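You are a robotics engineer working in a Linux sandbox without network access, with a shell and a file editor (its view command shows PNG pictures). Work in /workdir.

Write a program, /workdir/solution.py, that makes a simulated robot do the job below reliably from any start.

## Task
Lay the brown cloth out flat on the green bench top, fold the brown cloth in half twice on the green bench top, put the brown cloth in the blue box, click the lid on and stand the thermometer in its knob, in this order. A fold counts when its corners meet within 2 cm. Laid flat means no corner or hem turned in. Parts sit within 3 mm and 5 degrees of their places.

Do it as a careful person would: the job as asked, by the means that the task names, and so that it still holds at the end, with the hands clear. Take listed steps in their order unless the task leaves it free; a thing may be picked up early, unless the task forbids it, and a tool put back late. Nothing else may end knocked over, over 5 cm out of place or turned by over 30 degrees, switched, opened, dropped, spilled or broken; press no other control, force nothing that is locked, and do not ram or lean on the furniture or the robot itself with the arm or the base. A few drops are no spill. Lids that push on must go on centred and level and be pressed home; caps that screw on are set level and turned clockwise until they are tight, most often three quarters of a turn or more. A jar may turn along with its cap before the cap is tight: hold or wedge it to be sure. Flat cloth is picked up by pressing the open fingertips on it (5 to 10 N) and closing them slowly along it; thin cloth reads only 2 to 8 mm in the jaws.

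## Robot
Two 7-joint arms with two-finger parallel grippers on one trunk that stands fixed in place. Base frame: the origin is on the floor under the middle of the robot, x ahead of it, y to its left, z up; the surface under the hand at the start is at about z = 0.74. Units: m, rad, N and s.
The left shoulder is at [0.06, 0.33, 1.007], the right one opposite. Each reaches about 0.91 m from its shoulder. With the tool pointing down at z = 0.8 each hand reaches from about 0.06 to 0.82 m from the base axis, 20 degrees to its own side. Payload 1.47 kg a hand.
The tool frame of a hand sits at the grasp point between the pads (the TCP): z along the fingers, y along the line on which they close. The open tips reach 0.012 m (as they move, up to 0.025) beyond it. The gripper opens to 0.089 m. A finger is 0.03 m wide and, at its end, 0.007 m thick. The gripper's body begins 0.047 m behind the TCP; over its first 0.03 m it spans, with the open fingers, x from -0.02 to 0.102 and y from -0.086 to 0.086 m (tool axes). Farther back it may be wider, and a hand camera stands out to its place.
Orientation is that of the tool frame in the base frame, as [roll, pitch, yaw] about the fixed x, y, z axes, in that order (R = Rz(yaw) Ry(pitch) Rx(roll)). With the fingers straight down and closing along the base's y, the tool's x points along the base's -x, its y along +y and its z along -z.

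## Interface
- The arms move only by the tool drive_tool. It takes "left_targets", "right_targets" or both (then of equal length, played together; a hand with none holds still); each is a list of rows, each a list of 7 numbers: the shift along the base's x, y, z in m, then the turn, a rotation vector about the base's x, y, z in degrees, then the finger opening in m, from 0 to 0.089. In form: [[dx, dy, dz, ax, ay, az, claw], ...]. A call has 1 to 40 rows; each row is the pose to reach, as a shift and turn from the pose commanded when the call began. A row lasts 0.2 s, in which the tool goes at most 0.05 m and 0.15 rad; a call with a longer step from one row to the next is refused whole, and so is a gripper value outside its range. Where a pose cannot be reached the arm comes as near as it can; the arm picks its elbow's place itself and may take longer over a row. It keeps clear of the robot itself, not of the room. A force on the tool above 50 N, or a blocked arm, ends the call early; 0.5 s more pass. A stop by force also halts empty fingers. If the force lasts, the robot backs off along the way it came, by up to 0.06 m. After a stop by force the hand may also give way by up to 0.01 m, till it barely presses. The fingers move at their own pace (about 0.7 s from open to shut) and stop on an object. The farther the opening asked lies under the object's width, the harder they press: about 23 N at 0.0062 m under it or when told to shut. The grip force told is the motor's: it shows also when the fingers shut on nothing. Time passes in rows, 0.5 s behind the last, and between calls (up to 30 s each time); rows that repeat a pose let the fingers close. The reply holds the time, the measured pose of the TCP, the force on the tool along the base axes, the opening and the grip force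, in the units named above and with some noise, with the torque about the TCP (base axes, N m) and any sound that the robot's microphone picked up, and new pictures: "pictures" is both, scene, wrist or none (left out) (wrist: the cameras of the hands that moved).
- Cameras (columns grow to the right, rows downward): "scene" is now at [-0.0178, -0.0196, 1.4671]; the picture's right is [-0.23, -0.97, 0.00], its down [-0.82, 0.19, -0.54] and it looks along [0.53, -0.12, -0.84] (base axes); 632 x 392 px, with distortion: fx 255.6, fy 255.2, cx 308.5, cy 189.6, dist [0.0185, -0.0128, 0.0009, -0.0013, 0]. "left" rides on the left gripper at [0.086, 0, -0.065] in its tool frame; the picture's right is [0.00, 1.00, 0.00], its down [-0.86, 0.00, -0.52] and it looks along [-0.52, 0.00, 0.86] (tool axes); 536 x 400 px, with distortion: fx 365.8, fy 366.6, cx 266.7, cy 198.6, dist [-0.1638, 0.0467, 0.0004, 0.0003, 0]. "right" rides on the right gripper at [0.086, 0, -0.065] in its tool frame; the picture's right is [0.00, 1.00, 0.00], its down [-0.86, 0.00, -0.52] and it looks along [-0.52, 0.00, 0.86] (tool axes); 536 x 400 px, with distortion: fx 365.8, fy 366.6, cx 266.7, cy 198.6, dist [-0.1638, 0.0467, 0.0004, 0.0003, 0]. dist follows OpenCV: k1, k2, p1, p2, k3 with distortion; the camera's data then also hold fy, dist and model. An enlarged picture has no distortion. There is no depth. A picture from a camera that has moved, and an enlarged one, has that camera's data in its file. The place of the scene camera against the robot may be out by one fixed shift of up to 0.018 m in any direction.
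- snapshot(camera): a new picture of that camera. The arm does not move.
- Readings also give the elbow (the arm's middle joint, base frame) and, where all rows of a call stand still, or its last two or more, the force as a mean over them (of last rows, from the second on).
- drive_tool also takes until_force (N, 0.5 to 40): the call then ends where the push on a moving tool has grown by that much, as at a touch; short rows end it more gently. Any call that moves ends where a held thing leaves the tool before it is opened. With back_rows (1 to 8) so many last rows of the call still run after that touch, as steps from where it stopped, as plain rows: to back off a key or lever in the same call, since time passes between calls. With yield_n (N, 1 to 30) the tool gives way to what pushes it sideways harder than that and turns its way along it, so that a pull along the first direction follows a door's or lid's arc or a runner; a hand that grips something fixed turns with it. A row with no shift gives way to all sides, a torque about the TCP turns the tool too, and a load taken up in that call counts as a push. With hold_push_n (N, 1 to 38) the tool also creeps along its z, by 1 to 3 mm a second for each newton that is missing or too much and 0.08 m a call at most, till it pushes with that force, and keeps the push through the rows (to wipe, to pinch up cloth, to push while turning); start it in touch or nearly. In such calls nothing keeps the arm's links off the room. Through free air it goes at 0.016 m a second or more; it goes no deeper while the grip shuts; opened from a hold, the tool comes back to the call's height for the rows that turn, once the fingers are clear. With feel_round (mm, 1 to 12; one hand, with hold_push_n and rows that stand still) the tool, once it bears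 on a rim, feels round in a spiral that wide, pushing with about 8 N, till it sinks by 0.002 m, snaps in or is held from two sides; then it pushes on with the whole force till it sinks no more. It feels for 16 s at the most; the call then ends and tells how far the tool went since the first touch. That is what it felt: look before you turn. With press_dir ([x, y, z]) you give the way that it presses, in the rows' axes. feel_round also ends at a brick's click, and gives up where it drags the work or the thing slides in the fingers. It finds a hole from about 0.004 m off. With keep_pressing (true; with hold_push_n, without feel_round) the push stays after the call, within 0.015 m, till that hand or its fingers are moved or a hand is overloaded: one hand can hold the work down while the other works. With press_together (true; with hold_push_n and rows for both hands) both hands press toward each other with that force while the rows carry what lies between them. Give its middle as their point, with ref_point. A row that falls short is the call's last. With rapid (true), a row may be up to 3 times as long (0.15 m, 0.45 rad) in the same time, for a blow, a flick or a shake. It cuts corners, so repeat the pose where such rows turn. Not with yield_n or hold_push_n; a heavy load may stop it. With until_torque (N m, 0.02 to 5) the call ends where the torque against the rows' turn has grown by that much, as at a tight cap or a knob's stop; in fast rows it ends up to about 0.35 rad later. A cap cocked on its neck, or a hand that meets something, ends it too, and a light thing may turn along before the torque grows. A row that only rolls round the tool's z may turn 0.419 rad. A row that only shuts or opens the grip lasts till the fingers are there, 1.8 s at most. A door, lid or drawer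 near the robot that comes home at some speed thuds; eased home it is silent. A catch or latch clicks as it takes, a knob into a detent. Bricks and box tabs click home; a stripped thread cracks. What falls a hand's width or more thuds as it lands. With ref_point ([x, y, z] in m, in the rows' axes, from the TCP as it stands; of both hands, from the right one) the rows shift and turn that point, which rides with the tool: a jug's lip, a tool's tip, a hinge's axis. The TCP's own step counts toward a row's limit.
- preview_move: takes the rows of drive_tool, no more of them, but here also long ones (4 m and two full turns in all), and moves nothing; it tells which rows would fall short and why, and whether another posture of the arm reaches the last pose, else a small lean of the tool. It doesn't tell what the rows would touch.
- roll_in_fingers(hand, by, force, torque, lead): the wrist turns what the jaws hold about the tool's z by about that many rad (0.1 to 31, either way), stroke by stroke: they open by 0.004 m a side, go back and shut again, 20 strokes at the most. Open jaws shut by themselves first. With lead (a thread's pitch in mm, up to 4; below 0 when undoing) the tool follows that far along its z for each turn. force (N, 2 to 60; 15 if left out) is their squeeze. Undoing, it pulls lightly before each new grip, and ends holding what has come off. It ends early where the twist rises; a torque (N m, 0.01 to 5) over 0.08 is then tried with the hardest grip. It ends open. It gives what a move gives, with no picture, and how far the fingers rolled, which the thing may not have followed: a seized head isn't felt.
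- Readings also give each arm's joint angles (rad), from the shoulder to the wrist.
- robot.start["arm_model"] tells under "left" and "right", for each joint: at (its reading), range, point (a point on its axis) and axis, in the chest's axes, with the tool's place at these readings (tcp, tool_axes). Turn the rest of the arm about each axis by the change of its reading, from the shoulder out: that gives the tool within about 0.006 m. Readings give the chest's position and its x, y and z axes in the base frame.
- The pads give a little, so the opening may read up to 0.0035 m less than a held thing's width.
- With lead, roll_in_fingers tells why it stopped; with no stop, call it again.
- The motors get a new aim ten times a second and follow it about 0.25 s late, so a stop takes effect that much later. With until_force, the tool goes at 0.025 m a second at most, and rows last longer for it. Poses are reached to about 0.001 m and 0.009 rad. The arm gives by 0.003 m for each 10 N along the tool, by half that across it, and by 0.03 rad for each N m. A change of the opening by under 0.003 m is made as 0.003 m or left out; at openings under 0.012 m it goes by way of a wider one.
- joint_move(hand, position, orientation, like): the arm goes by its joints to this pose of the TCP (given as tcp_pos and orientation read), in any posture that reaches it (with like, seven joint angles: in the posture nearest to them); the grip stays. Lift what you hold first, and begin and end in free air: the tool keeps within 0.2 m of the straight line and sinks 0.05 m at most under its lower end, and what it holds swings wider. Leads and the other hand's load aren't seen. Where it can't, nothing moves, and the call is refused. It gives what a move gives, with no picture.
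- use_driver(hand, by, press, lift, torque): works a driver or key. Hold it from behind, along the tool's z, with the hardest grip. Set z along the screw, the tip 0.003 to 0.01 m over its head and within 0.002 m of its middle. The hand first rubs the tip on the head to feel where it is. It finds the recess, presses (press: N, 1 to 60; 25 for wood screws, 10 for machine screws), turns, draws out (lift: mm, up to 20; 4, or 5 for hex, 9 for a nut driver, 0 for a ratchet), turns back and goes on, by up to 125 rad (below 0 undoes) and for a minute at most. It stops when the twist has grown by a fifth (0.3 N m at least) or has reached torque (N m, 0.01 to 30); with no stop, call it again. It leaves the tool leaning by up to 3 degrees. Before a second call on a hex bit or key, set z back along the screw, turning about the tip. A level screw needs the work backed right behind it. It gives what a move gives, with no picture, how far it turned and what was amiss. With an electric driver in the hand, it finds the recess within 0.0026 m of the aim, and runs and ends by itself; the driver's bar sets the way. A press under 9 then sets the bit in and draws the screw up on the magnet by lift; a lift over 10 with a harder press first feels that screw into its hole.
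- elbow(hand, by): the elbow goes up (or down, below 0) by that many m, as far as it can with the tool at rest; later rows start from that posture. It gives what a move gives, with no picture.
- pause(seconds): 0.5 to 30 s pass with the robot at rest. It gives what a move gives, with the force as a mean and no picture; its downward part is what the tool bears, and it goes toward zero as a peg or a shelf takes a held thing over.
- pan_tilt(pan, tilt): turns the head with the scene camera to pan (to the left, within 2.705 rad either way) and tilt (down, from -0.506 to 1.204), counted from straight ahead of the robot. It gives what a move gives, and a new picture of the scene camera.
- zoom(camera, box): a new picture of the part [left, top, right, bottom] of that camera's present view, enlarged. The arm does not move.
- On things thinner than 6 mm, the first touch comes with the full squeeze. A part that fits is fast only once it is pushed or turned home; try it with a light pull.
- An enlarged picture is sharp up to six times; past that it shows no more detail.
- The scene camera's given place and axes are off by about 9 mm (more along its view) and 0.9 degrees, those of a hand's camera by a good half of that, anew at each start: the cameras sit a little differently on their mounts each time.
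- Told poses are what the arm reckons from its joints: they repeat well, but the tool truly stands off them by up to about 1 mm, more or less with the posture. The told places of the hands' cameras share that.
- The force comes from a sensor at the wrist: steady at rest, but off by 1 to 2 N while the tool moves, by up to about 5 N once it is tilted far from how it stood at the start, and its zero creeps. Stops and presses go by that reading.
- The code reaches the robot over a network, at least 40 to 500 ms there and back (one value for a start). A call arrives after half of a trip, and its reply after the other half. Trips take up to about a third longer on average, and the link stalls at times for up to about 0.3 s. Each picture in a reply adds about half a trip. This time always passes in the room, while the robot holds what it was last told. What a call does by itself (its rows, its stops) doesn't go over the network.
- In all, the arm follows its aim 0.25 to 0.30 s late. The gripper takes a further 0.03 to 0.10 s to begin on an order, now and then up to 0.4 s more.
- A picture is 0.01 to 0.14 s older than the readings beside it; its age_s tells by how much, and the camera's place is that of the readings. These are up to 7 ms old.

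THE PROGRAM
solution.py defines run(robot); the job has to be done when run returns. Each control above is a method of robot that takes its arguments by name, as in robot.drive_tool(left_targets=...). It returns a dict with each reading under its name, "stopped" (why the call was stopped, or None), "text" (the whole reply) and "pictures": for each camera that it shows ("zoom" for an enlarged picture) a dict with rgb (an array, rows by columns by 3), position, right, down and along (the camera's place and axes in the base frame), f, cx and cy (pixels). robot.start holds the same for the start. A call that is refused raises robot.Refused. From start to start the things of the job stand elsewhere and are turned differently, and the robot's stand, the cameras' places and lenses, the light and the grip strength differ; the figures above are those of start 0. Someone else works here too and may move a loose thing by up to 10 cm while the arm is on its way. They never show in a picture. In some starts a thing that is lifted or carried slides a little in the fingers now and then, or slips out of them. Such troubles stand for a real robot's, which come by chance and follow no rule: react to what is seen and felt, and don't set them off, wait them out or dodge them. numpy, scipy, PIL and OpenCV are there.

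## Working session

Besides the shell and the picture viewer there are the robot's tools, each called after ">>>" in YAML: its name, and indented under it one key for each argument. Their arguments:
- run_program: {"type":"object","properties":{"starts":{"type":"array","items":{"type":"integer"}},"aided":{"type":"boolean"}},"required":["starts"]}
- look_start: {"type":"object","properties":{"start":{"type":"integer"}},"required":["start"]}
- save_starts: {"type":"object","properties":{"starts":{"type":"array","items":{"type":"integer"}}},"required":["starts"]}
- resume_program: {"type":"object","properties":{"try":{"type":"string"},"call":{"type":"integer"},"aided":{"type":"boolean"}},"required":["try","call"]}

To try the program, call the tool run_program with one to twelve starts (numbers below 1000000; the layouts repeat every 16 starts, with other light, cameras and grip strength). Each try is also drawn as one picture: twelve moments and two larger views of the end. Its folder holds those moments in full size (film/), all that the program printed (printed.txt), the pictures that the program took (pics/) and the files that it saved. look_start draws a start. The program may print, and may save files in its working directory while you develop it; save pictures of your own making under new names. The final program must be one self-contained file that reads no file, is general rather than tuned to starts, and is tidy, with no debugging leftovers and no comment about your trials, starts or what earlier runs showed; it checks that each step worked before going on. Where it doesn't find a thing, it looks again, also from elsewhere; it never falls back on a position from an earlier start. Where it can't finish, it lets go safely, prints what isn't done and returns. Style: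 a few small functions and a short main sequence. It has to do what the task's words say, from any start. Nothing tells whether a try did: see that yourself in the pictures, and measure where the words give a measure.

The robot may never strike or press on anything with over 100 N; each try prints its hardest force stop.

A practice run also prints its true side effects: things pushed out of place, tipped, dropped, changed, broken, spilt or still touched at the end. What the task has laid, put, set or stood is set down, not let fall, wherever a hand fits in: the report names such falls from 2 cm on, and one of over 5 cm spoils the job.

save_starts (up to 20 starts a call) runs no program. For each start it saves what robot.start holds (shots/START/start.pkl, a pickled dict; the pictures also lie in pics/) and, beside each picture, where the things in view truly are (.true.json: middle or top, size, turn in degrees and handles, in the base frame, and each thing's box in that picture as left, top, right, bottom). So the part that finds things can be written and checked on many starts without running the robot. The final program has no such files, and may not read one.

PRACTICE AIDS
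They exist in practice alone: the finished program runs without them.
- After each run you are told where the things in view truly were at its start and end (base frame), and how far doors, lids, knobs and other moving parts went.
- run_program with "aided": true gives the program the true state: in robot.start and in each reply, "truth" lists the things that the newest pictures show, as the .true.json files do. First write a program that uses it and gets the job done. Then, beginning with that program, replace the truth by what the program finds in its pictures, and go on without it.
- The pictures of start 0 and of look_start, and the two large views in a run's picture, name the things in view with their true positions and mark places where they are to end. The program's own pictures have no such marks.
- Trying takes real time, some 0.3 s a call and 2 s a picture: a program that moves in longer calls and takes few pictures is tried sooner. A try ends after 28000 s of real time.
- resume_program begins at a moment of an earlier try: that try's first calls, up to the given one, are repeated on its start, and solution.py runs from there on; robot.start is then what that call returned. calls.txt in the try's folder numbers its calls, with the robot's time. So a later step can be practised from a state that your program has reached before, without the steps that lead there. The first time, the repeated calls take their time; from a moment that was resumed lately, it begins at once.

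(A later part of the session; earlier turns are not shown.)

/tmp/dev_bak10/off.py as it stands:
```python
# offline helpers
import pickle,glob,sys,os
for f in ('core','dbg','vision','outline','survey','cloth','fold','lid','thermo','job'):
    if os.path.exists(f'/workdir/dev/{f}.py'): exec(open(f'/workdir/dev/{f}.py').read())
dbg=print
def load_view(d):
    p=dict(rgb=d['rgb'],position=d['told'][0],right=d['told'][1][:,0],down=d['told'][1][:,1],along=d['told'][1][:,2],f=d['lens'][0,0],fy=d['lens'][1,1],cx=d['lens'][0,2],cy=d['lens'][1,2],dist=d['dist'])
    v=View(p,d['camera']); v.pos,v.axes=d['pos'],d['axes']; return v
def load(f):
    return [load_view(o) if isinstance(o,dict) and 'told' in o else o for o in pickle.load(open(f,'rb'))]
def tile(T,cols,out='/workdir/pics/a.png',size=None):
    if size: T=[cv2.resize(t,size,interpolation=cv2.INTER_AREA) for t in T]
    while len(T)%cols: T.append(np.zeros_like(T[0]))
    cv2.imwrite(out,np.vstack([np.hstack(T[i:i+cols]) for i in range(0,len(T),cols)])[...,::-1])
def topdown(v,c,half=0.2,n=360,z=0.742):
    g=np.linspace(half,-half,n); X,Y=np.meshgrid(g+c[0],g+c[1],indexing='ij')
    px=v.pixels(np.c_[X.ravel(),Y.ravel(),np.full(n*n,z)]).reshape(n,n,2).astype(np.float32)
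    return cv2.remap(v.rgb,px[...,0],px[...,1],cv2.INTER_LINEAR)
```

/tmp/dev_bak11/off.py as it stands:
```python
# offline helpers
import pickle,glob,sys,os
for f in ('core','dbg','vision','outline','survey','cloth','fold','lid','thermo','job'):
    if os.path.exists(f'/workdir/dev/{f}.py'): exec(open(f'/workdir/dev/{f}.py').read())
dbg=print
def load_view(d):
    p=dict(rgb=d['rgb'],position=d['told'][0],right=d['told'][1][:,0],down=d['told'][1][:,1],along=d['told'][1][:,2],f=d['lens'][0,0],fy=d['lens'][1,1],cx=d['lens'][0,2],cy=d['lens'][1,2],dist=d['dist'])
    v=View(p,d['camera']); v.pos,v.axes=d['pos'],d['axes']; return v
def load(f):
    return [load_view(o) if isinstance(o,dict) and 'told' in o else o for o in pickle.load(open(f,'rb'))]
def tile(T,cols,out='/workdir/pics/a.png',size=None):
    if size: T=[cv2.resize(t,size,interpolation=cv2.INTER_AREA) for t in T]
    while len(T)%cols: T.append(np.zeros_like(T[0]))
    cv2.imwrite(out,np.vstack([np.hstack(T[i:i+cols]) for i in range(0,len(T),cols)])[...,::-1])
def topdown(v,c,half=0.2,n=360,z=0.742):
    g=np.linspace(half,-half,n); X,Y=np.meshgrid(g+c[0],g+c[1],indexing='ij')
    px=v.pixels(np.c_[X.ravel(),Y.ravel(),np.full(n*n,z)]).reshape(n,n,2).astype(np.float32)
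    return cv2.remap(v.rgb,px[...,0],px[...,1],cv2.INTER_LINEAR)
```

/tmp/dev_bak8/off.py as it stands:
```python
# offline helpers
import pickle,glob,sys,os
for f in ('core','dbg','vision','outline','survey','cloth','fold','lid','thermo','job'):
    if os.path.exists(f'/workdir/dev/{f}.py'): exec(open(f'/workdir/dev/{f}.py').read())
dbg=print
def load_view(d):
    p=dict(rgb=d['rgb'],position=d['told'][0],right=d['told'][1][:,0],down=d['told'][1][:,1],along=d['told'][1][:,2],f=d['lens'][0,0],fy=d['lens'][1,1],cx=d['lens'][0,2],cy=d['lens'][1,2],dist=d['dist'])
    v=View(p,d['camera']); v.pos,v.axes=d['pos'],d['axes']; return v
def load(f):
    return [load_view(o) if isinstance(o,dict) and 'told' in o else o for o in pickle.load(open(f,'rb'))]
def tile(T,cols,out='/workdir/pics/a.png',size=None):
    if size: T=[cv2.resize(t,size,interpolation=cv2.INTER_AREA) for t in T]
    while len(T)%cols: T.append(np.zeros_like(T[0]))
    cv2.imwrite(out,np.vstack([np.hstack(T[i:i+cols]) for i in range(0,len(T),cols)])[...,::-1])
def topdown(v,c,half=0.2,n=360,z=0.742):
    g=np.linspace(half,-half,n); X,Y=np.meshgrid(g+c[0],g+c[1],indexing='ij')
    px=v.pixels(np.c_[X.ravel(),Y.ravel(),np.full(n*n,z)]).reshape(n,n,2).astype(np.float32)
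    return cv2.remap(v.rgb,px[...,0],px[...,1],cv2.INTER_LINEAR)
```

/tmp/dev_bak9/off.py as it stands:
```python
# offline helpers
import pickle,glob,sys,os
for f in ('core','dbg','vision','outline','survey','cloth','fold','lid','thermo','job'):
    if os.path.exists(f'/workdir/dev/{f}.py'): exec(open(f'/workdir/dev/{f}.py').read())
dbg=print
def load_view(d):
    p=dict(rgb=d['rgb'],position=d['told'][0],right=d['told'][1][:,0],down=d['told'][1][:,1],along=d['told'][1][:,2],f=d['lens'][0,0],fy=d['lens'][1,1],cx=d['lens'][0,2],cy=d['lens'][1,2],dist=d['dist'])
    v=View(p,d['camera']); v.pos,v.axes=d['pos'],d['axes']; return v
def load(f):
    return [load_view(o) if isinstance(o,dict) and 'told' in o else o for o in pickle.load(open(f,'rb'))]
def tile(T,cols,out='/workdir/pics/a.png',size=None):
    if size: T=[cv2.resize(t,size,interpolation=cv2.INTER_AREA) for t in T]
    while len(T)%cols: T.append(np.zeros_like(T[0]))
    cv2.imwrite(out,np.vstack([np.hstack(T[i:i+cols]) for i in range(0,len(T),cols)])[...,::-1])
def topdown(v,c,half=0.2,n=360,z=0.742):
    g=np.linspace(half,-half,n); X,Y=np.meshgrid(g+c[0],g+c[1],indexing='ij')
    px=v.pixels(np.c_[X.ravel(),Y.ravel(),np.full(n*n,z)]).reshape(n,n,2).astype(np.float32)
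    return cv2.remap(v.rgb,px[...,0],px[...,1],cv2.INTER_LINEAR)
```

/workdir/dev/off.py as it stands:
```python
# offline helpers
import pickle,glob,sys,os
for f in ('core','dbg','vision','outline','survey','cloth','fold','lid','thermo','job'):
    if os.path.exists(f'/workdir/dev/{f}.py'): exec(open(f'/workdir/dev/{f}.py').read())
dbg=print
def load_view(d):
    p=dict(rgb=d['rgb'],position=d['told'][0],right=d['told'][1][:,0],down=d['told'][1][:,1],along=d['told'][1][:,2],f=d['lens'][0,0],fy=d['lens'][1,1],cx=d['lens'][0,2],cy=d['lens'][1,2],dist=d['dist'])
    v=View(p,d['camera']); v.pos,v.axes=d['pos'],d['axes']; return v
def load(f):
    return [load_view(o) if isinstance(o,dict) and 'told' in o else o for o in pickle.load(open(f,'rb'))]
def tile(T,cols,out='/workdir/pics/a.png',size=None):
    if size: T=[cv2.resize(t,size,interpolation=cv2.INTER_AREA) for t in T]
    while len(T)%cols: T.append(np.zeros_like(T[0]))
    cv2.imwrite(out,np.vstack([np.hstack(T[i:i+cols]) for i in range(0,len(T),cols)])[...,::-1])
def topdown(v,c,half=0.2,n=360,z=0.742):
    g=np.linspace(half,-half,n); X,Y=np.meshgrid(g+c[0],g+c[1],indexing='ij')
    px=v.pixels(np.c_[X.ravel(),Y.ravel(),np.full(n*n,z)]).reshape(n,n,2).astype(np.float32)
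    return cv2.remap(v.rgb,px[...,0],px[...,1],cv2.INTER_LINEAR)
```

>>> run_program:
  starts: [17,18,19,20,21,22,23,25,26,27,28,29]
  aided: true

```text
start 17: the program ran to its end; ended at 813 s after 356 calls; force stops 0; side effects: none; picture: runs/054_start17/film.png
truly, at the start (base frame, m): brown cloth middle [0.533, 0.068, 0.755], its own corners [[0.577, 0.116, 0.741], [0.644, 0.084, 0.744], [0.451, -0.044, 0.741], [0.462, 0.175, 0.742]], 37% lying open; green bench top top [0.65, 0.05, 0.74], turned -90.0 degrees; blue box top [0.52, -0.275, 0.798], turned -90.0 degrees; thermometer middle [0.434, 0.282, 0.76], turned -84.0 degrees; white lid middle [0.706, 0.415, 0.76], turned -58.0 degrees; blue box middle [0.52, -0.275, 0.791], turned -90.0 degrees; thermometer stand middle [0.386, 0.375, 0.758], turned -94.0 degrees
truly, at the end (base frame, m): brown cloth middle [0.501, 0.079, 0.743], its own corners [[0.351, -0.013, 0.748], [0.354, 0.224, 0.753], [0.662, 0.232, 0.742], [0.59, -0.066, 0.742]], 81% lying open; green bench top top [0.65, 0.05, 0.74], turned -90.0 degrees; blue box top [0.52, -0.275, 0.798], turned -90.0 degrees; thermometer middle [0.496, 0.384, 0.76], turned -165.0 degrees; white lid middle [0.707, 0.456, 0.76], turned -90.0 degrees; thermometer stand middle [0.386, 0.375, 0.758], turned -94.0 degrees; blue box middle [0.52, -0.275, 0.791], turned -90.0 degrees
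Trouble: the cloth does not come out neat
Not done: folding and packing the cloth; clicking the lid on; standing the thermometer in the knob

start 18: the program ran to its end; ended at 851 s after 341 calls; force stops 0; side effects: none; picture: runs/054_start18/film.png
truly, at the start (base frame, m): brown cloth middle [0.513, -0.011, 0.757], its own corners [[0.579, 0.024, 0.741], [0.617, -0.043, 0.747], [0.4, -0.076, 0.741], [0.486, 0.124, 0.741]], 35% lying open; green bench top top [0.7, 0.05, 0.74], turned -90.0 degrees; blue box top [0.57, -0.275, 0.798], turned -90.0 degrees; thermometer middle [0.541, 0.241, 0.76], turned -147.0 degrees; white lid middle [0.756, 0.336, 0.76], turned 8.0 degrees; thermometer stand middle [0.43, 0.375, 0.758], turned -90.0 degrees; blue box middle [0.57, -0.275, 0.791], turned -90.0 degrees
truly, at the end (base frame, m): brown cloth middle [0.541, 0.079, 0.743], its own corners [[0.386, -0.016, 0.741], [0.38, 0.22, 0.752], [0.699, 0.242, 0.741], [0.687, -0.08, 0.745]], 88% lying open; green bench top top [0.7, 0.05, 0.74], turned -90.0 degrees; blue box top [0.57, -0.275, 0.798], turned -90.0 degrees; thermometer middle [0.542, 0.38, 0.76], turned 133.0 degrees; white lid middle [0.737, 0.437, 0.76], turned 0.0 degrees; thermometer stand middle [0.43, 0.375, 0.758], turned -90.0 degrees; blue box middle [0.57, -0.275, 0.791], turned -90.0 degrees
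Trouble: the cloth does not come out neat
Not done: folding and packing the cloth; clicking the lid on; standing the thermometer in the knob

start 19: the program ran to its end; ended at 843 s after 371 calls; force stops 0; side effects: none; picture: runs/054_start19/film.png
truly, at the start (base frame, m): brown cloth middle [0.485, 0.02, 0.756], its own corners [[0.538, 0.059, 0.741], [0.59, 0.013, 0.741], [0.404, -0.063, 0.741], [0.453, 0.128, 0.742]], 29% lying open; green bench top top [0.65, 0.05, 0.74], turned -90.0 degrees; blue box top [0.52, -0.275, 0.798], turned -90.0 degrees; thermometer middle [0.421, 0.217, 0.76], turned 108.0 degrees; white lid middle [0.707, 0.322, 0.76], turned 110.0 degrees; blue box middle [0.52, -0.275, 0.791], turned -90.0 degrees; thermometer stand middle [0.38, 0.375, 0.758], turned -90.0 degrees
truly, at the end (base frame, m): brown cloth middle [0.483, 0.117, 0.744], its own corners [[0.649, -0.036, 0.744], [0.342, -0.018, 0.749], [0.317, 0.245, 0.747], [0.556, 0.21, 0.741]], 80% lying open; green bench top top [0.65, 0.05, 0.74], turned -90.0 degrees; blue box top [0.52, -0.275, 0.798], turned -90.0 degrees; thermometer middle [0.481, 0.374, 0.76], turned 26.0 degrees; white lid middle [0.707, 0.442, 0.76], turned 90.0 degrees; thermometer stand middle [0.38, 0.375, 0.758], turned -90.0 degrees; blue box middle [0.52, -0.275, 0.791], turned -90.0 degrees
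Trouble: the cloth does not come out neat
Not done: folding and packing the cloth; clicking the lid on; standing the thermometer in the knob

start 20: the program ran to its end; ended at 616 s after 287 calls; force stops 0; side effects: none; picture: runs/054_start20/film.png
truly, at the start (base frame, m): brown cloth middle [0.487, -0.035, 0.757], its own corners [[0.529, 0.016, 0.741], [0.589, -0.032, 0.741], [0.406, -0.157, 0.742], [0.424, 0.081, 0.742]], 33% lying open; green bench top top [0.6, 0.0, 0.74], turned -90.0 degrees; blue box top [0.47, -0.325, 0.798], turned -90.0 degrees; thermometer middle [0.303, 0.284, 0.768], turned 79.0 degrees; white lid middle [0.588, 0.375, 0.76], turned 116.0 degrees; blue box middle [0.47, -0.325, 0.791], turned -90.0 degrees; thermometer stand middle [0.324, 0.321, 0.758], turned -111.0 degrees
truly, at the end (base frame, m): brown cloth middle [0.475, -0.34, 0.804], its own corners [[0.544, -0.427, 0.799], [0.542, -0.413, 0.799], [0.539, -0.427, 0.814], [0.542, -0.428, 0.806]], 26% lying open; green bench top top [0.6, 0.0, 0.74], turned -90.0 degrees; thermometer middle [0.471, -0.325, 0.868], turned 17.0 degrees; white lid middle [0.47, -0.325, 0.854], turned 90.0 degrees; blue box middle [0.47, -0.325, 0.791], turned -90.0 degrees; thermometer stand middle [0.324, 0.321, 0.758], turned -111.0 degrees
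Done.

start 21: the program did not end by itself; ended at 8348 s after 5081 calls; force stops 0; side effects: cb cloth is still touched; picture: runs/054_start21/film.png
truly, at the start (base frame, m): brown cloth middle [0.443, -0.038, 0.755], its own corners [[0.5, 0.003, 0.741], [0.547, -0.057, 0.749], [0.336, -0.086, 0.741], [0.395, 0.085, 0.742]], 30% lying open; green bench top top [0.6, 0.0, 0.74], turned -90.0 degrees; blue box top [0.47, -0.325, 0.798], turned -90.0 degrees; thermometer middle [0.325, 0.114, 0.76], turned 130.0 degrees; white lid middle [0.54, 0.387, 0.76], turned 111.0 degrees; blue box middle [0.47, -0.325, 0.791], turned -90.0 degrees; thermometer stand middle [0.309, 0.218, 0.758], turned -95.0 degrees
truly, at the end (base frame, m):

start 22: the program ran to its end; ended at 822 s after 350 calls; force stops 1, the hardest at 50 N; side effects: cb cloth is still touched; picture: runs/054_start22/film.png
truly, at the start (base frame, m): brown cloth middle [0.515, 0.082, 0.756], its own corners [[0.569, 0.121, 0.741], [0.618, 0.088, 0.752], [0.45, -0.022, 0.741], [0.506, 0.191, 0.742]], 33% lying open; green bench top top [0.65, 0.05, 0.74], turned -90.0 degrees; blue box top [0.52, -0.275, 0.798], turned -90.0 degrees; thermometer middle [0.492, 0.308, 0.76], turned 58.0 degrees; white lid middle [0.773, 0.264, 0.76], turned -107.0 degrees; blue box middle [0.52, -0.275, 0.791], turned -90.0 degrees; thermometer stand middle [0.38, 0.375, 0.758], turned -90.0 degrees
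truly, at the end (base frame, m): brown cloth middle [0.309, 0.427, 0.89], its own corners [[0.249, 0.388, 0.687], [0.307, 0.487, 0.808], [0.313, 0.465, 1.124], [0.309, 0.468, 0.813]], 10% lying open; green bench top top [0.65, 0.05, 0.74], turned -90.0 degrees; blue box top [0.52, -0.275, 0.798], turned -90.0 degrees; thermometer middle [0.472, 0.327, 0.759], turned 58.0 degrees; white lid middle [0.733, 0.445, 0.76], turned -107.0 degrees; thermometer stand middle [0.38, 0.375, 0.758], turned -90.0 degrees; blue box middle [0.52, -0.275, 0.791], turned -90.0 degrees
Trouble: the cloth does not come out neat
Not done: folding and packing the cloth; clicking the lid on; standing the thermometer in the knob

start 23: the program ran to its end; ended at 875 s after 337 calls; force stops 0; side effects: none; picture: runs/054_start23/film.png
truly, at the start (base frame, m): brown cloth middle [0.442, 0.07, 0.758], its own corners [[0.457, 0.14, 0.741], [0.532, 0.1, 0.741], [0.34, -0.013, 0.741], [0.354, 0.171, 0.742]], 31% lying open; green bench top top [0.6, 0.05, 0.74], turned -90.0 degrees; blue box top [0.47, -0.275, 0.798], turned -90.0 degrees; thermometer middle [0.291, 0.289, 0.76], turned -15.0 degrees; white lid middle [0.652, 0.374, 0.76], turned 45.0 degrees; blue box middle [0.47, -0.275, 0.791], turned -90.0 degrees; thermometer stand middle [0.341, 0.375, 0.758], turned -81.0 degrees
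truly, at the end (base frame, m): 
Trouble: the cloth does not come out neat
Not done: folding and packing the cloth; clicking the lid on; standing the thermometer in the knob

start 25: the program ran to its end; ended at 810 s after 370 calls; force stops 0; side effects: none; picture: runs/054_start25/film.png
truly, at the start (base frame, m): brown cloth middle [0.428, 0.004, 0.756], its own corners [[0.463, 0.061, 0.741], [0.537, 0.034, 0.744], [0.334, -0.088, 0.743], [0.336, 0.098, 0.742]], 32% lying open; green bench top top [0.6, 0.05, 0.74], turned -90.0 degrees; blue box top [0.47, -0.275, 0.798], turned -90.0 degrees; thermometer middle [0.362, 0.386, 0.768], turned -112.0 degrees; white lid middle [0.626, 0.288, 0.76], turned 164.0 degrees; blue box middle [0.47, -0.275, 0.791], turned -90.0 degrees; thermometer stand middle [0.372, 0.415, 0.758], turned -94.0 degrees
truly, at the end (base frame, m): brown cloth middle [0.484, -0.287, 0.802], its own corners [[0.546, -0.377, 0.812], [0.547, -0.38, 0.801], [0.547, -0.379, 0.799], [0.546, -0.37, 0.799]], 26% lying open; green bench top top [0.6, 0.05, 0.74], turned -90.0 degrees; thermometer middle [0.471, -0.275, 0.868], turned 166.0 degrees; white lid middle [0.471, -0.275, 0.854], turned 180.0 degrees; thermometer stand middle [0.372, 0.415, 0.758], turned -94.0 degrees; blue box middle [0.471, -0.275, 0.791], turned -90.0 degrees
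Done.

start 26: the program ran to its end; ended at 802 s after 305 calls; force stops 0; side effects: none; picture: runs/054_start26/film.png
truly, at the start (base frame, m): brown cloth middle [0.505, 0.051, 0.755], its own corners [[0.572, 0.099, 0.743], [0.612, 0.021, 0.743], [0.38, -0.008, 0.744], [0.436, 0.173, 0.742]], 33% lying open; green bench top top [0.65, 0.05, 0.74], turned -90.0 degrees; blue box top [0.52, -0.275, 0.798], turned -90.0 degrees; thermometer middle [0.445, 0.469, 0.76], turned -170.0 degrees; white lid middle [0.701, 0.223, 0.76], turned 80.0 degrees; blue box middle [0.52, -0.275, 0.791], turned -90.0 degrees; thermometer stand middle [0.38, 0.375, 0.758], turned -90.0 degrees
truly, at the end (base frame, m): brown cloth middle [0.505, 0.08, 0.752], its own corners [[0.564, 0.045, 0.744], [0.452, 0.067, 0.75], [0.397, 0.116, 0.741], [0.565, 0.052, 0.741]], 31% lying open; green bench top top [0.65, 0.05, 0.74], turned -90.0 degrees; blue box top [0.52, -0.275, 0.798], turned -90.0 degrees; thermometer middle [0.445, 0.469, 0.76], turned -170.0 degrees; white lid middle [0.701, 0.443, 0.76], turned 80.0 degrees; thermometer stand middle [0.38, 0.375, 0.758], turned -90.0 degrees; blue box middle [0.52, -0.275, 0.791], turned -90.0 degrees
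Trouble: the cloth does not come out neat
Not done: folding and packing the cloth; clicking the lid on; standing the thermometer in the knob

start 27: the program ran to its end; ended at 824 s after 340 calls; force stops 0; side effects: none; picture: runs/054_start27/film.png
truly, at the start (base frame, m): brown cloth middle [0.58, 0.005, 0.756], its own corners [[0.616, 0.06, 0.741], [0.668, 0.025, 0.741], [0.488, -0.059, 0.741], [0.506, 0.12, 0.742]], 31% lying open; green bench top top [0.7, 0.0, 0.74], turned -90.0 degrees; blue box top [0.57, -0.325, 0.798], turned -90.0 degrees; thermometer middle [0.431, 0.18, 0.76], turned 160.0 degrees; white lid middle [0.677, 0.335, 0.76], turned 147.0 degrees; blue box middle [0.57, -0.325, 0.791], turned -90.0 degrees; thermometer stand middle [0.43, 0.325, 0.758], turned -90.0 degrees
truly, at the end (base frame, m): brown cloth middle [0.512, 0.073, 0.751], its own corners [[0.56, 0.042, 0.741], [0.35, 0.19, 0.741], [0.503, 0.088, 0.741], [0.627, -0.089, 0.745]], 44% lying open; green bench top top [0.7, 0.0, 0.74], turned -90.0 degrees; blue box top [0.57, -0.325, 0.798], turned -90.0 degrees; thermometer middle [0.512, 0.419, 0.76], turned 79.0 degrees; white lid middle [0.698, 0.396, 0.76], turned 180.0 degrees; thermometer stand middle [0.43, 0.325, 0.758], turned -90.0 degrees; blue box middle [0.57, -0.325, 0.791], turned -90.0 degrees
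Trouble: the cloth does not come out neat
Not done: folding and packing the cloth; clicking the lid on; standing the thermometer in the knob

start 28: the program ran to its end; ended at 831 s after 353 calls; force stops 0; side effects: none; picture: runs/054_start28/film.png
truly, at the start (base frame, m): brown cloth middle [0.55, 0.034, 0.756], its own corners [[0.599, 0.068, 0.741], [0.645, 0.004, 0.741], [0.436, -0.078, 0.743], [0.498, 0.145, 0.742]], 32% lying open; green bench top top [0.7, 0.05, 0.74], turned -90.0 degrees; blue box top [0.57, -0.275, 0.798], turned -90.0 degrees; thermometer middle [0.478, 0.463, 0.76], turned 168.0 degrees; white lid middle [0.755, 0.235, 0.76], turned -170.0 degrees; blue box middle [0.57, -0.275, 0.791], turned -90.0 degrees; thermometer stand middle [0.43, 0.375, 0.758], turned -90.0 degrees
truly, at the end (base frame, m): brown cloth middle [0.552, 0.073, 0.743], its own corners [[0.402, 0.005, 0.744], [0.627, -0.042, 0.741], [0.708, 0.232, 0.749], [0.391, 0.208, 0.741]], 80% lying open; green bench top top [0.7, 0.05, 0.74], turned -90.0 degrees; blue box top [0.569, -0.279, 0.798], turned -91.0 degrees; thermometer middle [0.478, 0.463, 0.76], turned 168.0 degrees; white lid middle [0.735, 0.454, 0.76], turned 180.0 degrees; thermometer stand middle [0.43, 0.375, 0.758], turned -90.0 degrees; blue box middle [0.569, -0.279, 0.791], turned -91.0 degrees
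Trouble: the cloth does not come out neat
Not done: folding and packing the cloth; clicking the lid on; standing the thermometer in the knob

start 29: the program ran to its end; ended at 803 s after 339 calls; force stops 0; side effects: none; picture: runs/054_start29/film.png
truly, at the start (base frame, m): brown cloth middle [0.411, 0.014, 0.757], its own corners [[0.463, 0.066, 0.741], [0.521, 0.007, 0.744], [0.296, -0.057, 0.741], [0.404, 0.133, 0.742]], 33% lying open; green bench top top [0.55, 0.0, 0.74], turned -90.0 degrees; blue box top [0.42, -0.325, 0.798], turned -90.0 degrees; thermometer middle [0.254, 0.176, 0.76], turned -153.0 degrees; white lid middle [0.499, 0.33, 0.76], turned -118.0 degrees; blue box middle [0.42, -0.325, 0.791], turned -90.0 degrees; thermometer stand middle [0.28, 0.325, 0.758], turned -90.0 degrees
truly, at the end (base frame, m): brown cloth middle [0.482, 0.008, 0.744], its own corners [[0.315, -0.073, 0.746], [0.326, -0.067, 0.741], [0.649, -0.059, 0.741], [0.641, -0.063, 0.746]], 50% lying open; green bench top top [0.55, 0.0, 0.74], turned -90.0 degrees; blue box top [0.42, -0.325, 0.798], turned -90.0 degrees; thermometer middle [0.294, 0.435, 0.76], turned 128.0 degrees; white lid middle [0.499, 0.389, 0.76], turned -90.0 degrees; blue box middle [0.42, -0.325, 0.791], turned -90.0 degrees; thermometer stand middle [0.28, 0.325, 0.758], turned -90.0 degrees
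Trouble: the cloth does not come out neat
Not done: folding and packing the cloth; clicking the lid on; standing the thermometer in the knob
```

```bash
cd /workdir && python3 folds.py 054 | cut -c1-170; for d in runs/054_*; do echo "$d: $(grep -h '^STAGE\|^DONE\|^FAILED' $d/log.txt | sed 's/STAGE //; s/ real.*//; s/DONE //; s/FAILED /!/' | cut -c1-28 | tr '\n' ',') $(grep -h ' real ' $d/log.txt | tail -1 | sed 's/.*real//')"; done
```

```text
054_20  fold1 6.7/2.4 1.9/2.4>None  top-bottom (near,far): out -30  -2 along -11  10  z   0   0   0   6  3D  33  12
054_20  fold1 5.6/6.5 2.4/2.4>None  top-bottom (near,far): out   4   2 along  -2  -3  z   0   4   3  10  3D   6   8
054_20  fold2 8.9/7.6 8.9/7.6>None  x   1  -3  -2   3 | y   4   0  -3  -1 | z  12   8   2   0  3D 13 2D 8 {aside=0.03
054_20  box   7.9 6.7>None  x  -3   0   2   0 | y  -3  -4  -3  11 | z  15   7   0   0  3D 21 2D 15 
054_21  fold1 5.6/5.9 2.2/2.2>None  top-bottom (near,far): out -179  51 along  28  57  z   0   1   0   8  3D 181  77
054_21  fold2 10.0/3.3 3.3/3.3>None  x  56 102 -50 -108 | y  17 -43  99 -72 | z   0   8   1   0  3D 213 2D 213 {aside=0.045
054_21  miss  8.9 6.7>None  x  56 102 -50 -108 | y  17 -43  99 -72 | z   0   8   1   0  3D 213 2D 213 
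054_21  fold1 7.0/2.2 1.9/2.2>None  top-bottom (near,far): out -303 -306 along -73 -70  z   4   7   5   8  3D 312 314
054_21  fold2 4.8/3.3 1.9/2.2 FAILED>None  x 166 150 -167 -148 | y -149 165 147 -164 | z   1   4   3   0  3D 446 2D 446 {aside=0.045
054_22  fold1 3.2/4.0 2.9/2.5>None  top-bottom (near,far): out  24  33 along   2  -0  z   0   6   0   6  3D  25  33
054_25  fold1 4.6/2.1 2.4/2.1>None  top-bottom (near,far): out  19  33 along   2   5  z   0   2   0   5  3D  19  33
054_25  fold1 2.4/2.4 2.4/2.4>None  top-bottom (near,far): out   5  35 along -10  -8  z   0   2   0   1  3D  12  36
054_25  fold1 3.8/2.8 2.4/2.8>None  top-bottom (near,far): out   6   5 along  -2  -2  z   0   4   5   6  3D   8   6
054_25  fold2 2.4/3.8 2.4/2.8>None  x   6  -3  -4   0 | y  -5   0   0   4 | z  10   9   4   0  3D 15 2D 11 {aside=0.045
054_25  miss  11.2 10.9 FAILED>None  x   2  -3   0   0 | y  -3   0  -1   3 | z  12   8   1   0  3D 14 2D 6 
054_25  box   6.3 5.9>None  x  -1   1   0   0 | y  -1  -3  -3   6 | z  13   2   0   0  3D 15 2D 9 
054_26  fold1 4.0/3.6 2.5/2.5>None  top-bottom (near,far): out   9  27 along -13  -7  z   0   1   0   4  3D  16  28
054_26  fold2 8.3/3.6 8.3/2.9>None  x  -2   0  -6   7 | y  22  -3 -14  -6 | z   9   6   0   0  3D 37 2D 36 {aside=0.03
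054_26  fold1 4.7/5.0 2.5/2.5>None  top-bottom (near,far): out   2  36 along  -8  -6  z   0   2   2   7  3D   8  36
054_27  fold1 5.3/2.7 2.5/2.7>None  top-bottom (near,far): out  29  26 along   3  -8  z   0  11   1   7  3D  31  27
054_29  fold1 5.2/6.0 2.3/2.0>None  top-bottom (near,far): out  12   7 along   5   1  z   0   1   0  15  3D  13  17
054_29  fold2 4.4/2.3 4.4/2.3 FAILED>None  x 161 160 -159 -162 | y   4  -6  -6   8 | z   0  11   1   0  3D 323 2D 323 {aside=0.045
054_29  fold2 6.0/2.9 4.4/2.9>None  x  16   2  -6 -11 | y   2  -4  -6   7 | z  11   2   0   0  3D 30 2D 27 {aside=0.045
054_29  fold1 6.0/2.3 2.3/2.3>None  top-bottom (near,far): out   8   5 along -10  -7  z   0   5   0   5  3D  13  10
runs/054_start17: survey,make_room,-1,-1,-1,-1,-1,-1,-1,-1,-1,-1,-1,-1,-1,-1,-1,-1,-1,!the cloth does not come out,  2222
runs/054_start18: survey,make_room,-1,-1,-1,-1,-1,-1,-1,-1,-1,-1,-1,-1,-1,-1,-1,-1,-1,!the cloth does not come out,  2225
runs/054_start19: survey,make_room,-1,-1,-1,-1,-1,-1,-1,-1,-1,-1,-1,-1,-1,-1,-1,-1,-1,-1,!the cloth does not come out,  2207
runs/054_start20: survey,make_room,-1,-1,0,-1,-1,-1,-1,0,1,2,pack_cloth,close_box,stand_in_knob,  1491
runs/054_start21: survey,make_room,-1,-1,0,1,2,-2,-1,-1,-1,-1,-1,0,1,!a ply stays on the bench,1,  2068
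runs/054_start22: survey,make_room,-1,-1,-1,0,-1,-1,-1,-1,-1,-1,-1,-1,-1,-1,-1,-1,-1,!the cloth has been moved,-1,!the cloth does not come out,  2216
runs/054_start23: survey,make_room,-1,-1,!a move was cut short: stopp,-1,-1,-1,-1,-1,-1,-1,-1,-1,-1,-1,-1,-1,-1,!the cloth does not come out,  2261
runs/054_start25: survey,make_room,-1,-1,-1,-1,-1,0,-1,0,-1,-1,0,1,2,!a ply stays on the bench,2,pack_cloth,close_box,stand_in_knob,  2294
runs/054_start26: survey,make_room,-1,-1,-1,-1,-1,0,1,-1,-1,-1,-1,0,-1,-1,!the right hand fell short o,!the cloth does not come out,  2223
runs/054_start27: survey,make_room,-1,-1,-1,0,-1,-1,-1,-1,-1,-1,-1,-1,-1,-1,-1,-1,!the cloth does not come out,  2216
runs/054_start28: survey,make_room,-1,-1,-1,-1,!the right hand fell short o,-1,-1,-1,-1,-1,-1,-1,-1,-1,-1,-1,-1,-1,!the cloth does not come out,  2192
runs/054_start29: survey,make_room,-1,-1,-1,-1,-1,-1,0,1,!a ply stays on the bench,1,-1,-1,-1,-1,-1,0,!the cloth does not come out,  2226
```

```bash
cd /workdir && tail -2 runs/054_start21/log.txt | cut -c1-500; grep -n "real 2068" runs/054_start21/log.txt; awk '/real 2068/{f=1} f&&!/^STATE/{print substr($0,1,330); n++} n>9{exit}' runs/054_start21/log.txt; diff /tmp/dev_bak11/cloth.py dev/cloth.py | grep -v "^<" | head -120 | cut -c1-170 | tail -75; sed -n '/^def lay_out/,/^def brush/p' dev/cloth.py | tail -14
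```

```text
[5080] go<through<second_fold  t=8344.5 | l [0.6138, 0.1176, 0.8127] y276 l[-5, -1] F[-0.6, -0.1, -0.1] w0.0019 | r [0.6416, 0.0034, 0.8126] y-264 l[-8, -2] F[-0.3, -0.6, 0.5] w0.0041 right hand SHORT: row 1 (row 1: joint 4 at its end (1 is at the shoulder); short by 0.008 m and 0.017 rad)
[5081] go<through<second_fold  t=8346.1 | l [0.6137, 0.1185, 0.8139] y276 l[-5, -1] F[-0.6, -0.2, 0.1] w0.0019 | r [0.6416, 0.0034, 0.8126] y-264 l[-8, -2] F[-0.3, -0.6, 0.5] w0.0041 right hand SHORT: row 1 (row 1: joint 4 at its end (1 is at the shoulder); short by 0.008 m and 0.017 rad)
454:STAGE 1 real 2068
STAGE 1 real 2068
[303] go<hover<scoop_up  t=763.4 | l [0.6798, 0.1276, 0.8061] y276 l[-3, 0] F[-0.5, 0.2, 0.0] w0.0481 | r [0.6922, 0.0029, 0.8222] y-264 l[-2, 0] F[0.2, -0.6, 1.1] w0.05 right hand SHORT: row 27 (row 27: the arm is stretched; short by 0.016 m and 0.017 rad)
[304] look<hover<scoop_up snapshot t=763.4 taken
   stray 0
   TRUE cloth hover  0.94 0.751 d [311, 317, 314, 314, 443, 445]
[305] go<pinch<scoop_up  t=765.2 | l [0.6796, 0.1276, 0.7972] y276 l[-3, 0] F[-0.5, 0.1, 0.2] w0.0481 | r [0.6916, 0.0032, 0.8127] y-264 l[-2, 0] F[-0.5, -0.5, 0.7] w0.05 right hand SHORT: row 2 (row 2: the arm is stretched; short by 0.01 m and 0.0 rad)
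[306] go<pinch<scoop_up  t=766.5 | l [0.6797, 0.1274, 0.7929] y276 l[-3, 0] F[-0.5, 0.0, 0.1] w0.0481 | r [0.6901, 0.0025, 0.8015] y-264 l[-3, 0] F[-0.4, -0.5, 0.6] w0.05 right hand SHORT: row 2 (row 2: the arm is stretched; short by 0.011 m and 0.017 rad)
[307] go<pinch<scoop_up  t=767.7 | l [0.6797, 0.1283, 0.787] y276 l[-3, 0] F[-0.4, 0.1, 0.4] w0.0481 | r [0.6901, 0.0027, 0.7962] y-264 l[-3, 0] F[-0.2, -0.5, 0.9] w0.05 right hand SHORT: row 1 (row 1: the arm is stretched; short by 0.004 m and 0.0 rad)
[308] go<pinch<scoop_up  t=769.0 | l [0.6801, 0.1278, 0.7819] y276 l[-3, 0] F[-0.4, -0.1, 0.2] w0.0481 | r [0.6893, 0.0022, 0.7889] y-264 l[-3, 0] F[-0.3, -0.3, 0.7] w0.05 right hand SHORT: row 2 (row 2: the arm is stretched; short by 0.008 m and 0.0 rad)
[309] go<pinch<scoop_up  t=770.4 | l [0.6804, 0.1274, 0.7722] y276 l[-3, 0] F[-0.6, 0.1, 0.3] w0.0481 | r [0.6895, 0.0021, 0.7806] y-264 l[-3, 0] F[-0.6, -0.8, 0.8] w0.05 right hand SHORT: row 2 (row 2: the arm is stretched; short by 0.009 m and 0.0 rad)
9,18c9,21
---
>     """The cloth's shape in an enlarged scene picture, with the share of it that shows in the box."""
>     def find(scene):
>         brown = scene.mask("brown") & grown(scene.region([at(p, BENCH) for p in world.bench]), 8)
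>         points = scene.on_plane(largest(brown, 100, "cloth"), BENCH)
>         view = rig.zoom(scene, [at(p, BENCH) for d in range(0, 360, 90) for p in points + 0.025 * direction(d)])
>         brown = grown(view.mask("brown"), -2) & view.region([at(p, BENCH) for p in points])
>         boxed = (brown & view.region(slab(world.box, 0.222, BENCH + BOX_RIM))).sum() / (brown.sum() + 1)
>         line = cloth_outline(view, BENCH + (BOX_FILL + 0.004) * (boxed > 0.5))
>         return SimpleNamespace(**vars(shape_of(view, line)), boxed=boxed)
> 
>     cloth = search(rig, find)
>     dbg_cloth(); dbg_save("cloth", (cloth.view, cloth.line, TRUTH.get("brown cloth")))  #DBG
>     dbg("   SEEN sides", cloth.sides, "blunt %.4f dent %.4f bulge %.4f area %.3f boxed %.2f" % (cloth.blunt.max(), cloth.dent, cloth.bulge, cloth.area / CLOTH ** 2, clo
98c101
---
> def pinch(rig, nips, forces=(8, 10, 10)):
101c104
---
>     for force in forces:
186,190c189,190
---
>     if over_edge:
>         hang.through((start, BENCH + 0.025), (start + [0.09, 0], BENCH + 0.02), (end - [0.035, 0], BENCH + 0.02),
202c202
---
>         pose = Pose([0, 0, 0], yaw, 3 * way, 0.012).placing([0, 0, TIP], at(start, BENCH + height + 0.01))
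237c237
---
>     n = nip(tip.pos + 0.037 * inward, across(inward), slide=slide * 0.018 * inward, again=0.004 * inward)
280c280
---
>         options += [(0.55 * tip.doubt + 8 * abs((tip.pos - corner) @ hem) + 60 * max((tip.pos - corner) @ inward - lack - 0.01, 0),
334a335,343
> def draw_out(rig, world, hand, n, pose):
>     """Comes down on the cloth by feel, pinches it and lays it out at the work place."""
>     rig.go({hand: [above(hand, pose), pose.but(pos=at(pose.pos, BENCH + 0.135))]})
>     rig.move({hand: pose}, step=0.01, until_force=4)
>     n.pose = rig.pose(hand)
>     pinch(rig, {hand: n})
>     trail_out(rig, world, hand)
> 
> 
336c345
---
>     """Takes a cloth that offers no hem by one of its tips."""
343,348c352,364
---
>     draw_out(rig, world, hand, n, n.pose.but(lean=reach_lean(hand, n.pose.pos)).placing([0, 0, TIP], at(n.point, BENCH)))
> 
> 
> def unpack(rig, world, cloth):
>     """Takes an untidy cloth out of the box again, if it can by a point well inside the walls."""
>     locate(rig, world, "box")
>     scene, level = rig.look("scene"), BENCH + BOX_FILL
>     depth = cv2.distanceTransform(np.uint8(scene.mask("brown")), cv2.DIST_L2, 3) * scene.region(slab(world.box, 0.11, level))
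>     if depth.max() < 3:
>         return fetch(rig, world, cloth)
>     point = scene.on_plane(np.unravel_index(depth.argmax(), depth.shape)[::-1], level)[0]
>     pose = Pose(at(point, level + TIP - 0.004), wrapped(world.box[2], 90) - 90, grip=0.04)
>     draw_out(rig, world, "right", nip(point, None), pose)
383,451d398
    if hang.half < 0.09:
        hang.through((hang.middle, BENCH + 0.12, 0), step=0.025, rest=2)
        taut = hang.tauten(hang.middle, BENCH + 0.12, 0.095, 0)
    hang.lift(start, top)
    if not taut:
        hang.tauten(start, top, 0.125 if all(n.free for n in nips.values()) else 0.14)
    if over_edge:
        hang.through((start, BENCH + 0.025), (start + [0.09, 0], BENCH + 0.02), (end - [0.035, 0], BENCH + 0.02),
                     (end, BENCH + 0.012), step=0.025)
    else:
        hang.lay(start, end, 0.28, 0.012)


def brush(rig, strokes, length, height=0.0):
```

```bash
cd /workdir && ROWS=1 timeout 200 python3 /tmp/seq.py 10 160 054_start17:1-10 054_start18:1-10 054_start19:1-10 054_start28:1-10 054_start27:1-10 054_start22:1-10 | tail -3; for s in 17 18 19 28; do grep -h "SEEN\|TAKE\|CURL\|^half" runs/054_start$s/log.txt | sed 's/array//g; s/SEEN sides//' | cut -c1-150 | sed -n 4,21p; echo; done
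```

```text
half 0.10644283646644218
    [0.3008 0.279  0.3052 0.2867] blunt 0.0030 dent 0.0097 bulge 0.0228 area 0.846 boxed 0.00
   TAKE {'right': (([0.6137, 0.218 ]), 0.036, -93), 'left': (([0.3455, 0.2036]), 0.036, -93)} True
half 0.12279153778177374
    [0.2948 0.3192 0.3227 0.2638] blunt 0.0074 dent 0.0112 bulge 0.0098 area 0.872 boxed 0.00
   TAKE {'right': (([0.6203, 0.2195]), 0.036, -90), 'left': (([0.3548, 0.2244]), 0.036, -90)} True
half 0.12297308856836353
    [0.2811 0.2894 0.3218 0.2755] blunt 0.0103 dent 0.0090 bulge 0.0311 area 0.824 boxed 0.00
   TAKE {'right': (([0.6058, 0.0196]), 0.04, 1), 'left': (([0.6311, 0.2139]), 0.036, 1)} True
half 0.08811798636783043
    [0.292  0.231  0.3155 0.2355] blunt 0.0088 dent 0.0063 bulge 0.0109 area 0.678 boxed 0.00
   TAKE {'right': (([ 0.373 , -0.0391]), 0.036, 79), 'left': (([0.6117, 0.0052]), 0.036, 79)} True
half 0.11515233258431769
    [0.271  0.3512 0.1987 0.1944] blunt 0.0323 dent 0.0060 bulge 0.0381 area 0.608 boxed 0.00
   TAKE {'left': (([0.4437, 0.1761]), 0.04, 8), 'right': (([ 0.4253, -0.0033]), 0.04, -22)} False
half 0.08116020847292027
    [0.3187 0.2393 0.3225 0.2081] blunt 0.0139 dent 0.0023 bulge 0.0125 area 0.702 boxed 0.00
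   TAKE {'right': (([0.6493, 0.0391]), 0.04, -5), 'left': (([0.6456, 0.2077]), 0.036, -5)} True

half 0.09165041079573659
    [0.3073 0.2588 0.3289 0.2477] blunt 0.0091 dent 0.0060 bulge 0.0187 area 0.791 boxed 0.00
   TAKE {'right': (([ 0.6798, -0.0356]), 0.036, 0), 'left': (([0.6584, 0.1693]), 0.036, 0)} True
half 0.09122889768143169
    [0.3222 0.2434 0.3237 0.2569] blunt 0.0083 dent 0.0016 bulge 0.0140 area 0.794 boxed 0.00
   TAKE {'right': (([ 0.3998, -0.0066]), 0.036, 91), 'left': (([ 0.6696, -0.0188]), 0.036, 91)} True
half 0.1228727817157075
    [0.2972 0.3198 0.2903 0.3173] blunt 0.0066 dent 0.0052 bulge 0.0101 area 0.914 boxed 0.00
   TAKE {'right': (([ 0.4322, -0.0588]), 0.036, 89), 'left': (([ 0.6719, -0.0638]), 0.036, 89)} True
half 0.10269318387230834
    [0.3042 0.3083 0.3264 0.3166] blunt 0.0156 dent 0.0042 bulge 0.0206 area 0.963 boxed 0.00
   TAKE {'right': (([ 0.6756, -0.0368]), 0.036, -5), 'left': (([0.6592, 0.2205]), 0.036, -5)} True
half 0.11850680827026566
    [0.3124 0.2883 0.3256 0.2746] blunt 0.0086 dent 0.0028 bulge 0.0140 area 0.880 boxed 0.00
   TAKE {'right': (([0.6702, 0.2094]), 0.036, -92), 'left': (([0.4071, 0.1923]), 0.036, -92)} True
half 0.12312715732691762
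    [0.3237 0.3285 0.3105 0.2709] blunt 0.0106 dent 0.0056 bulge 0.0164 area 0.915 boxed 0.00
   TAKE {'right': (([0.6875, 0.2105]), 0.036, -84), 'left': (([0.4327, 0.2382]), 0.036, -83)} True

    [0.2678 0.2588 0.3034 0.1414] blunt 0.0112 dent 0.0240 bulge 0.0246 area 0.553 boxed 0.00
   TAKE {'right': (([ 0.576 , -0.0247]), 0.04, 18), 'left': (([0.648, 0.154]), 0.04, 30)} True
half 0.08791195025350201
    [0.3216 0.2188 0.3086 0.2272] blunt 0.0208 dent 0.0080 bulge 0.0174 area 0.680 boxed 0.00
   TAKE {'right': (([ 0.3838, -0.0121]), 0.04, 90), 'left': (([0.6017, 0.0083]), 0.036, 90)} True
half 0.09612729905346046
    [0.3645 0.3261 0.2802 0.0967] blunt 0.0216 dent 0.0051 bulge 0.1257 area 0.732 boxed 0.00
   TAKE {'right': (([0.6284, 0.1905]), 0.036, -86), 'left': (([0.4024, 0.2069]), 0.036, -86)} True
half 0.10220937825119432
    [0.3232 0.2835 0.3241 0.2402] blunt 0.0158 dent 0.0150 bulge 0.0172 area 0.823 boxed 0.00
   TAKE {'right': (([0.6576, 0.1414]), 0.036, -85), 'left': (([0.3905, 0.1689]), 0.036, -85)} True
half 0.12008615090930315
    [0.3183 0.3277 0.3282 0.2901] blunt 0.0084 dent 0.0056 bulge 0.0098 area 0.970 boxed 0.00
   TAKE {'right': (([0.6335, 0.2189]), 0.036, -93), 'left': (([0.3593, 0.2051]), 0.036, -93)} True
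half 0.12419598345215632
    [0.2797 0.3217 0.3205 0.3162] blunt 0.0157 dent 0.0038 bulge 0.0106 area 0.929 boxed 0.00
   TAKE {'right': (([ 0.3669, -0.0589]), 0.036, 89), 'left': (([ 0.5961, -0.0583]), 0.036, 89)} True
half 0.09795943623863598

    [0.3178 0.2224 0.3306 0.2243] blunt 0.0695 dent 0.0528 bulge 0.0167 area 0.657 boxed 0.00
   TAKE {'right': (([0.6729, 0.0193]), 0.04, 12), 'left': (([0.699 , 0.1672]), 0.036, 21)} True
half 0.07133942944726117
    [0.3154 0.219  0.3216 0.2775] blunt 0.0284 dent 0.0081 bulge 0.0269 area 0.771 boxed 0.00
   TAKE {'right': (([ 0.4019, -0.0043]), 0.036, 91), 'left': (([ 0.6462, -0.0387]), 0.04, 91)} True
half 0.11302796980949004
    [0.2883 0.3143 0.2782 0.3226] blunt 0.0214 dent 0.0023 bulge 0.0227 area 0.872 boxed 0.00
   TAKE {'right': (([0.5873, 0.2341]), 0.04, -95), 'left': (([0.4226, 0.2063]), 0.036, -95)} True
half 0.07444826640903036
    [0.4033 0.1159 0.2294 0.2516] blunt 0.0413 dent 0.0199 bulge 0.0202 area 0.394 boxed 0.00
   TAKE {'right': (([ 0.3964, -0.063 ]), 0.04, 84), 'left': (([0.6788, 0.1112]), 0.036, 17)} True
half 0.16551567859951358
    [0.317  0.4612 0.0231 0.3859] blunt 0.0690 dent 0.0289 bulge 0.0108 area 0.525 boxed 0.00
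   TAKE {'left': (([0.4933, 0.0893]), 0.036, -52), 'right': (([ 0.6564, -0.087 ]), 0.04, -43)} False
half 0.12362878822834653
    [0.2761 0.4471 0.265  0.1093] blunt 0.0242 dent 0.0200 bulge 0.0162 area 0.524 boxed 0.00
    [0.2429 0.1992 0.1346 0.3566] blunt 0.0231 dent 0.0184 bulge 0.0141 area 0.406 boxed 0.00
   TAKE {'right': (([0.6187, 0.0707]), 0.04, 10), 'left': (([0.6256, 0.1834]), 0.036, 28)} True
```

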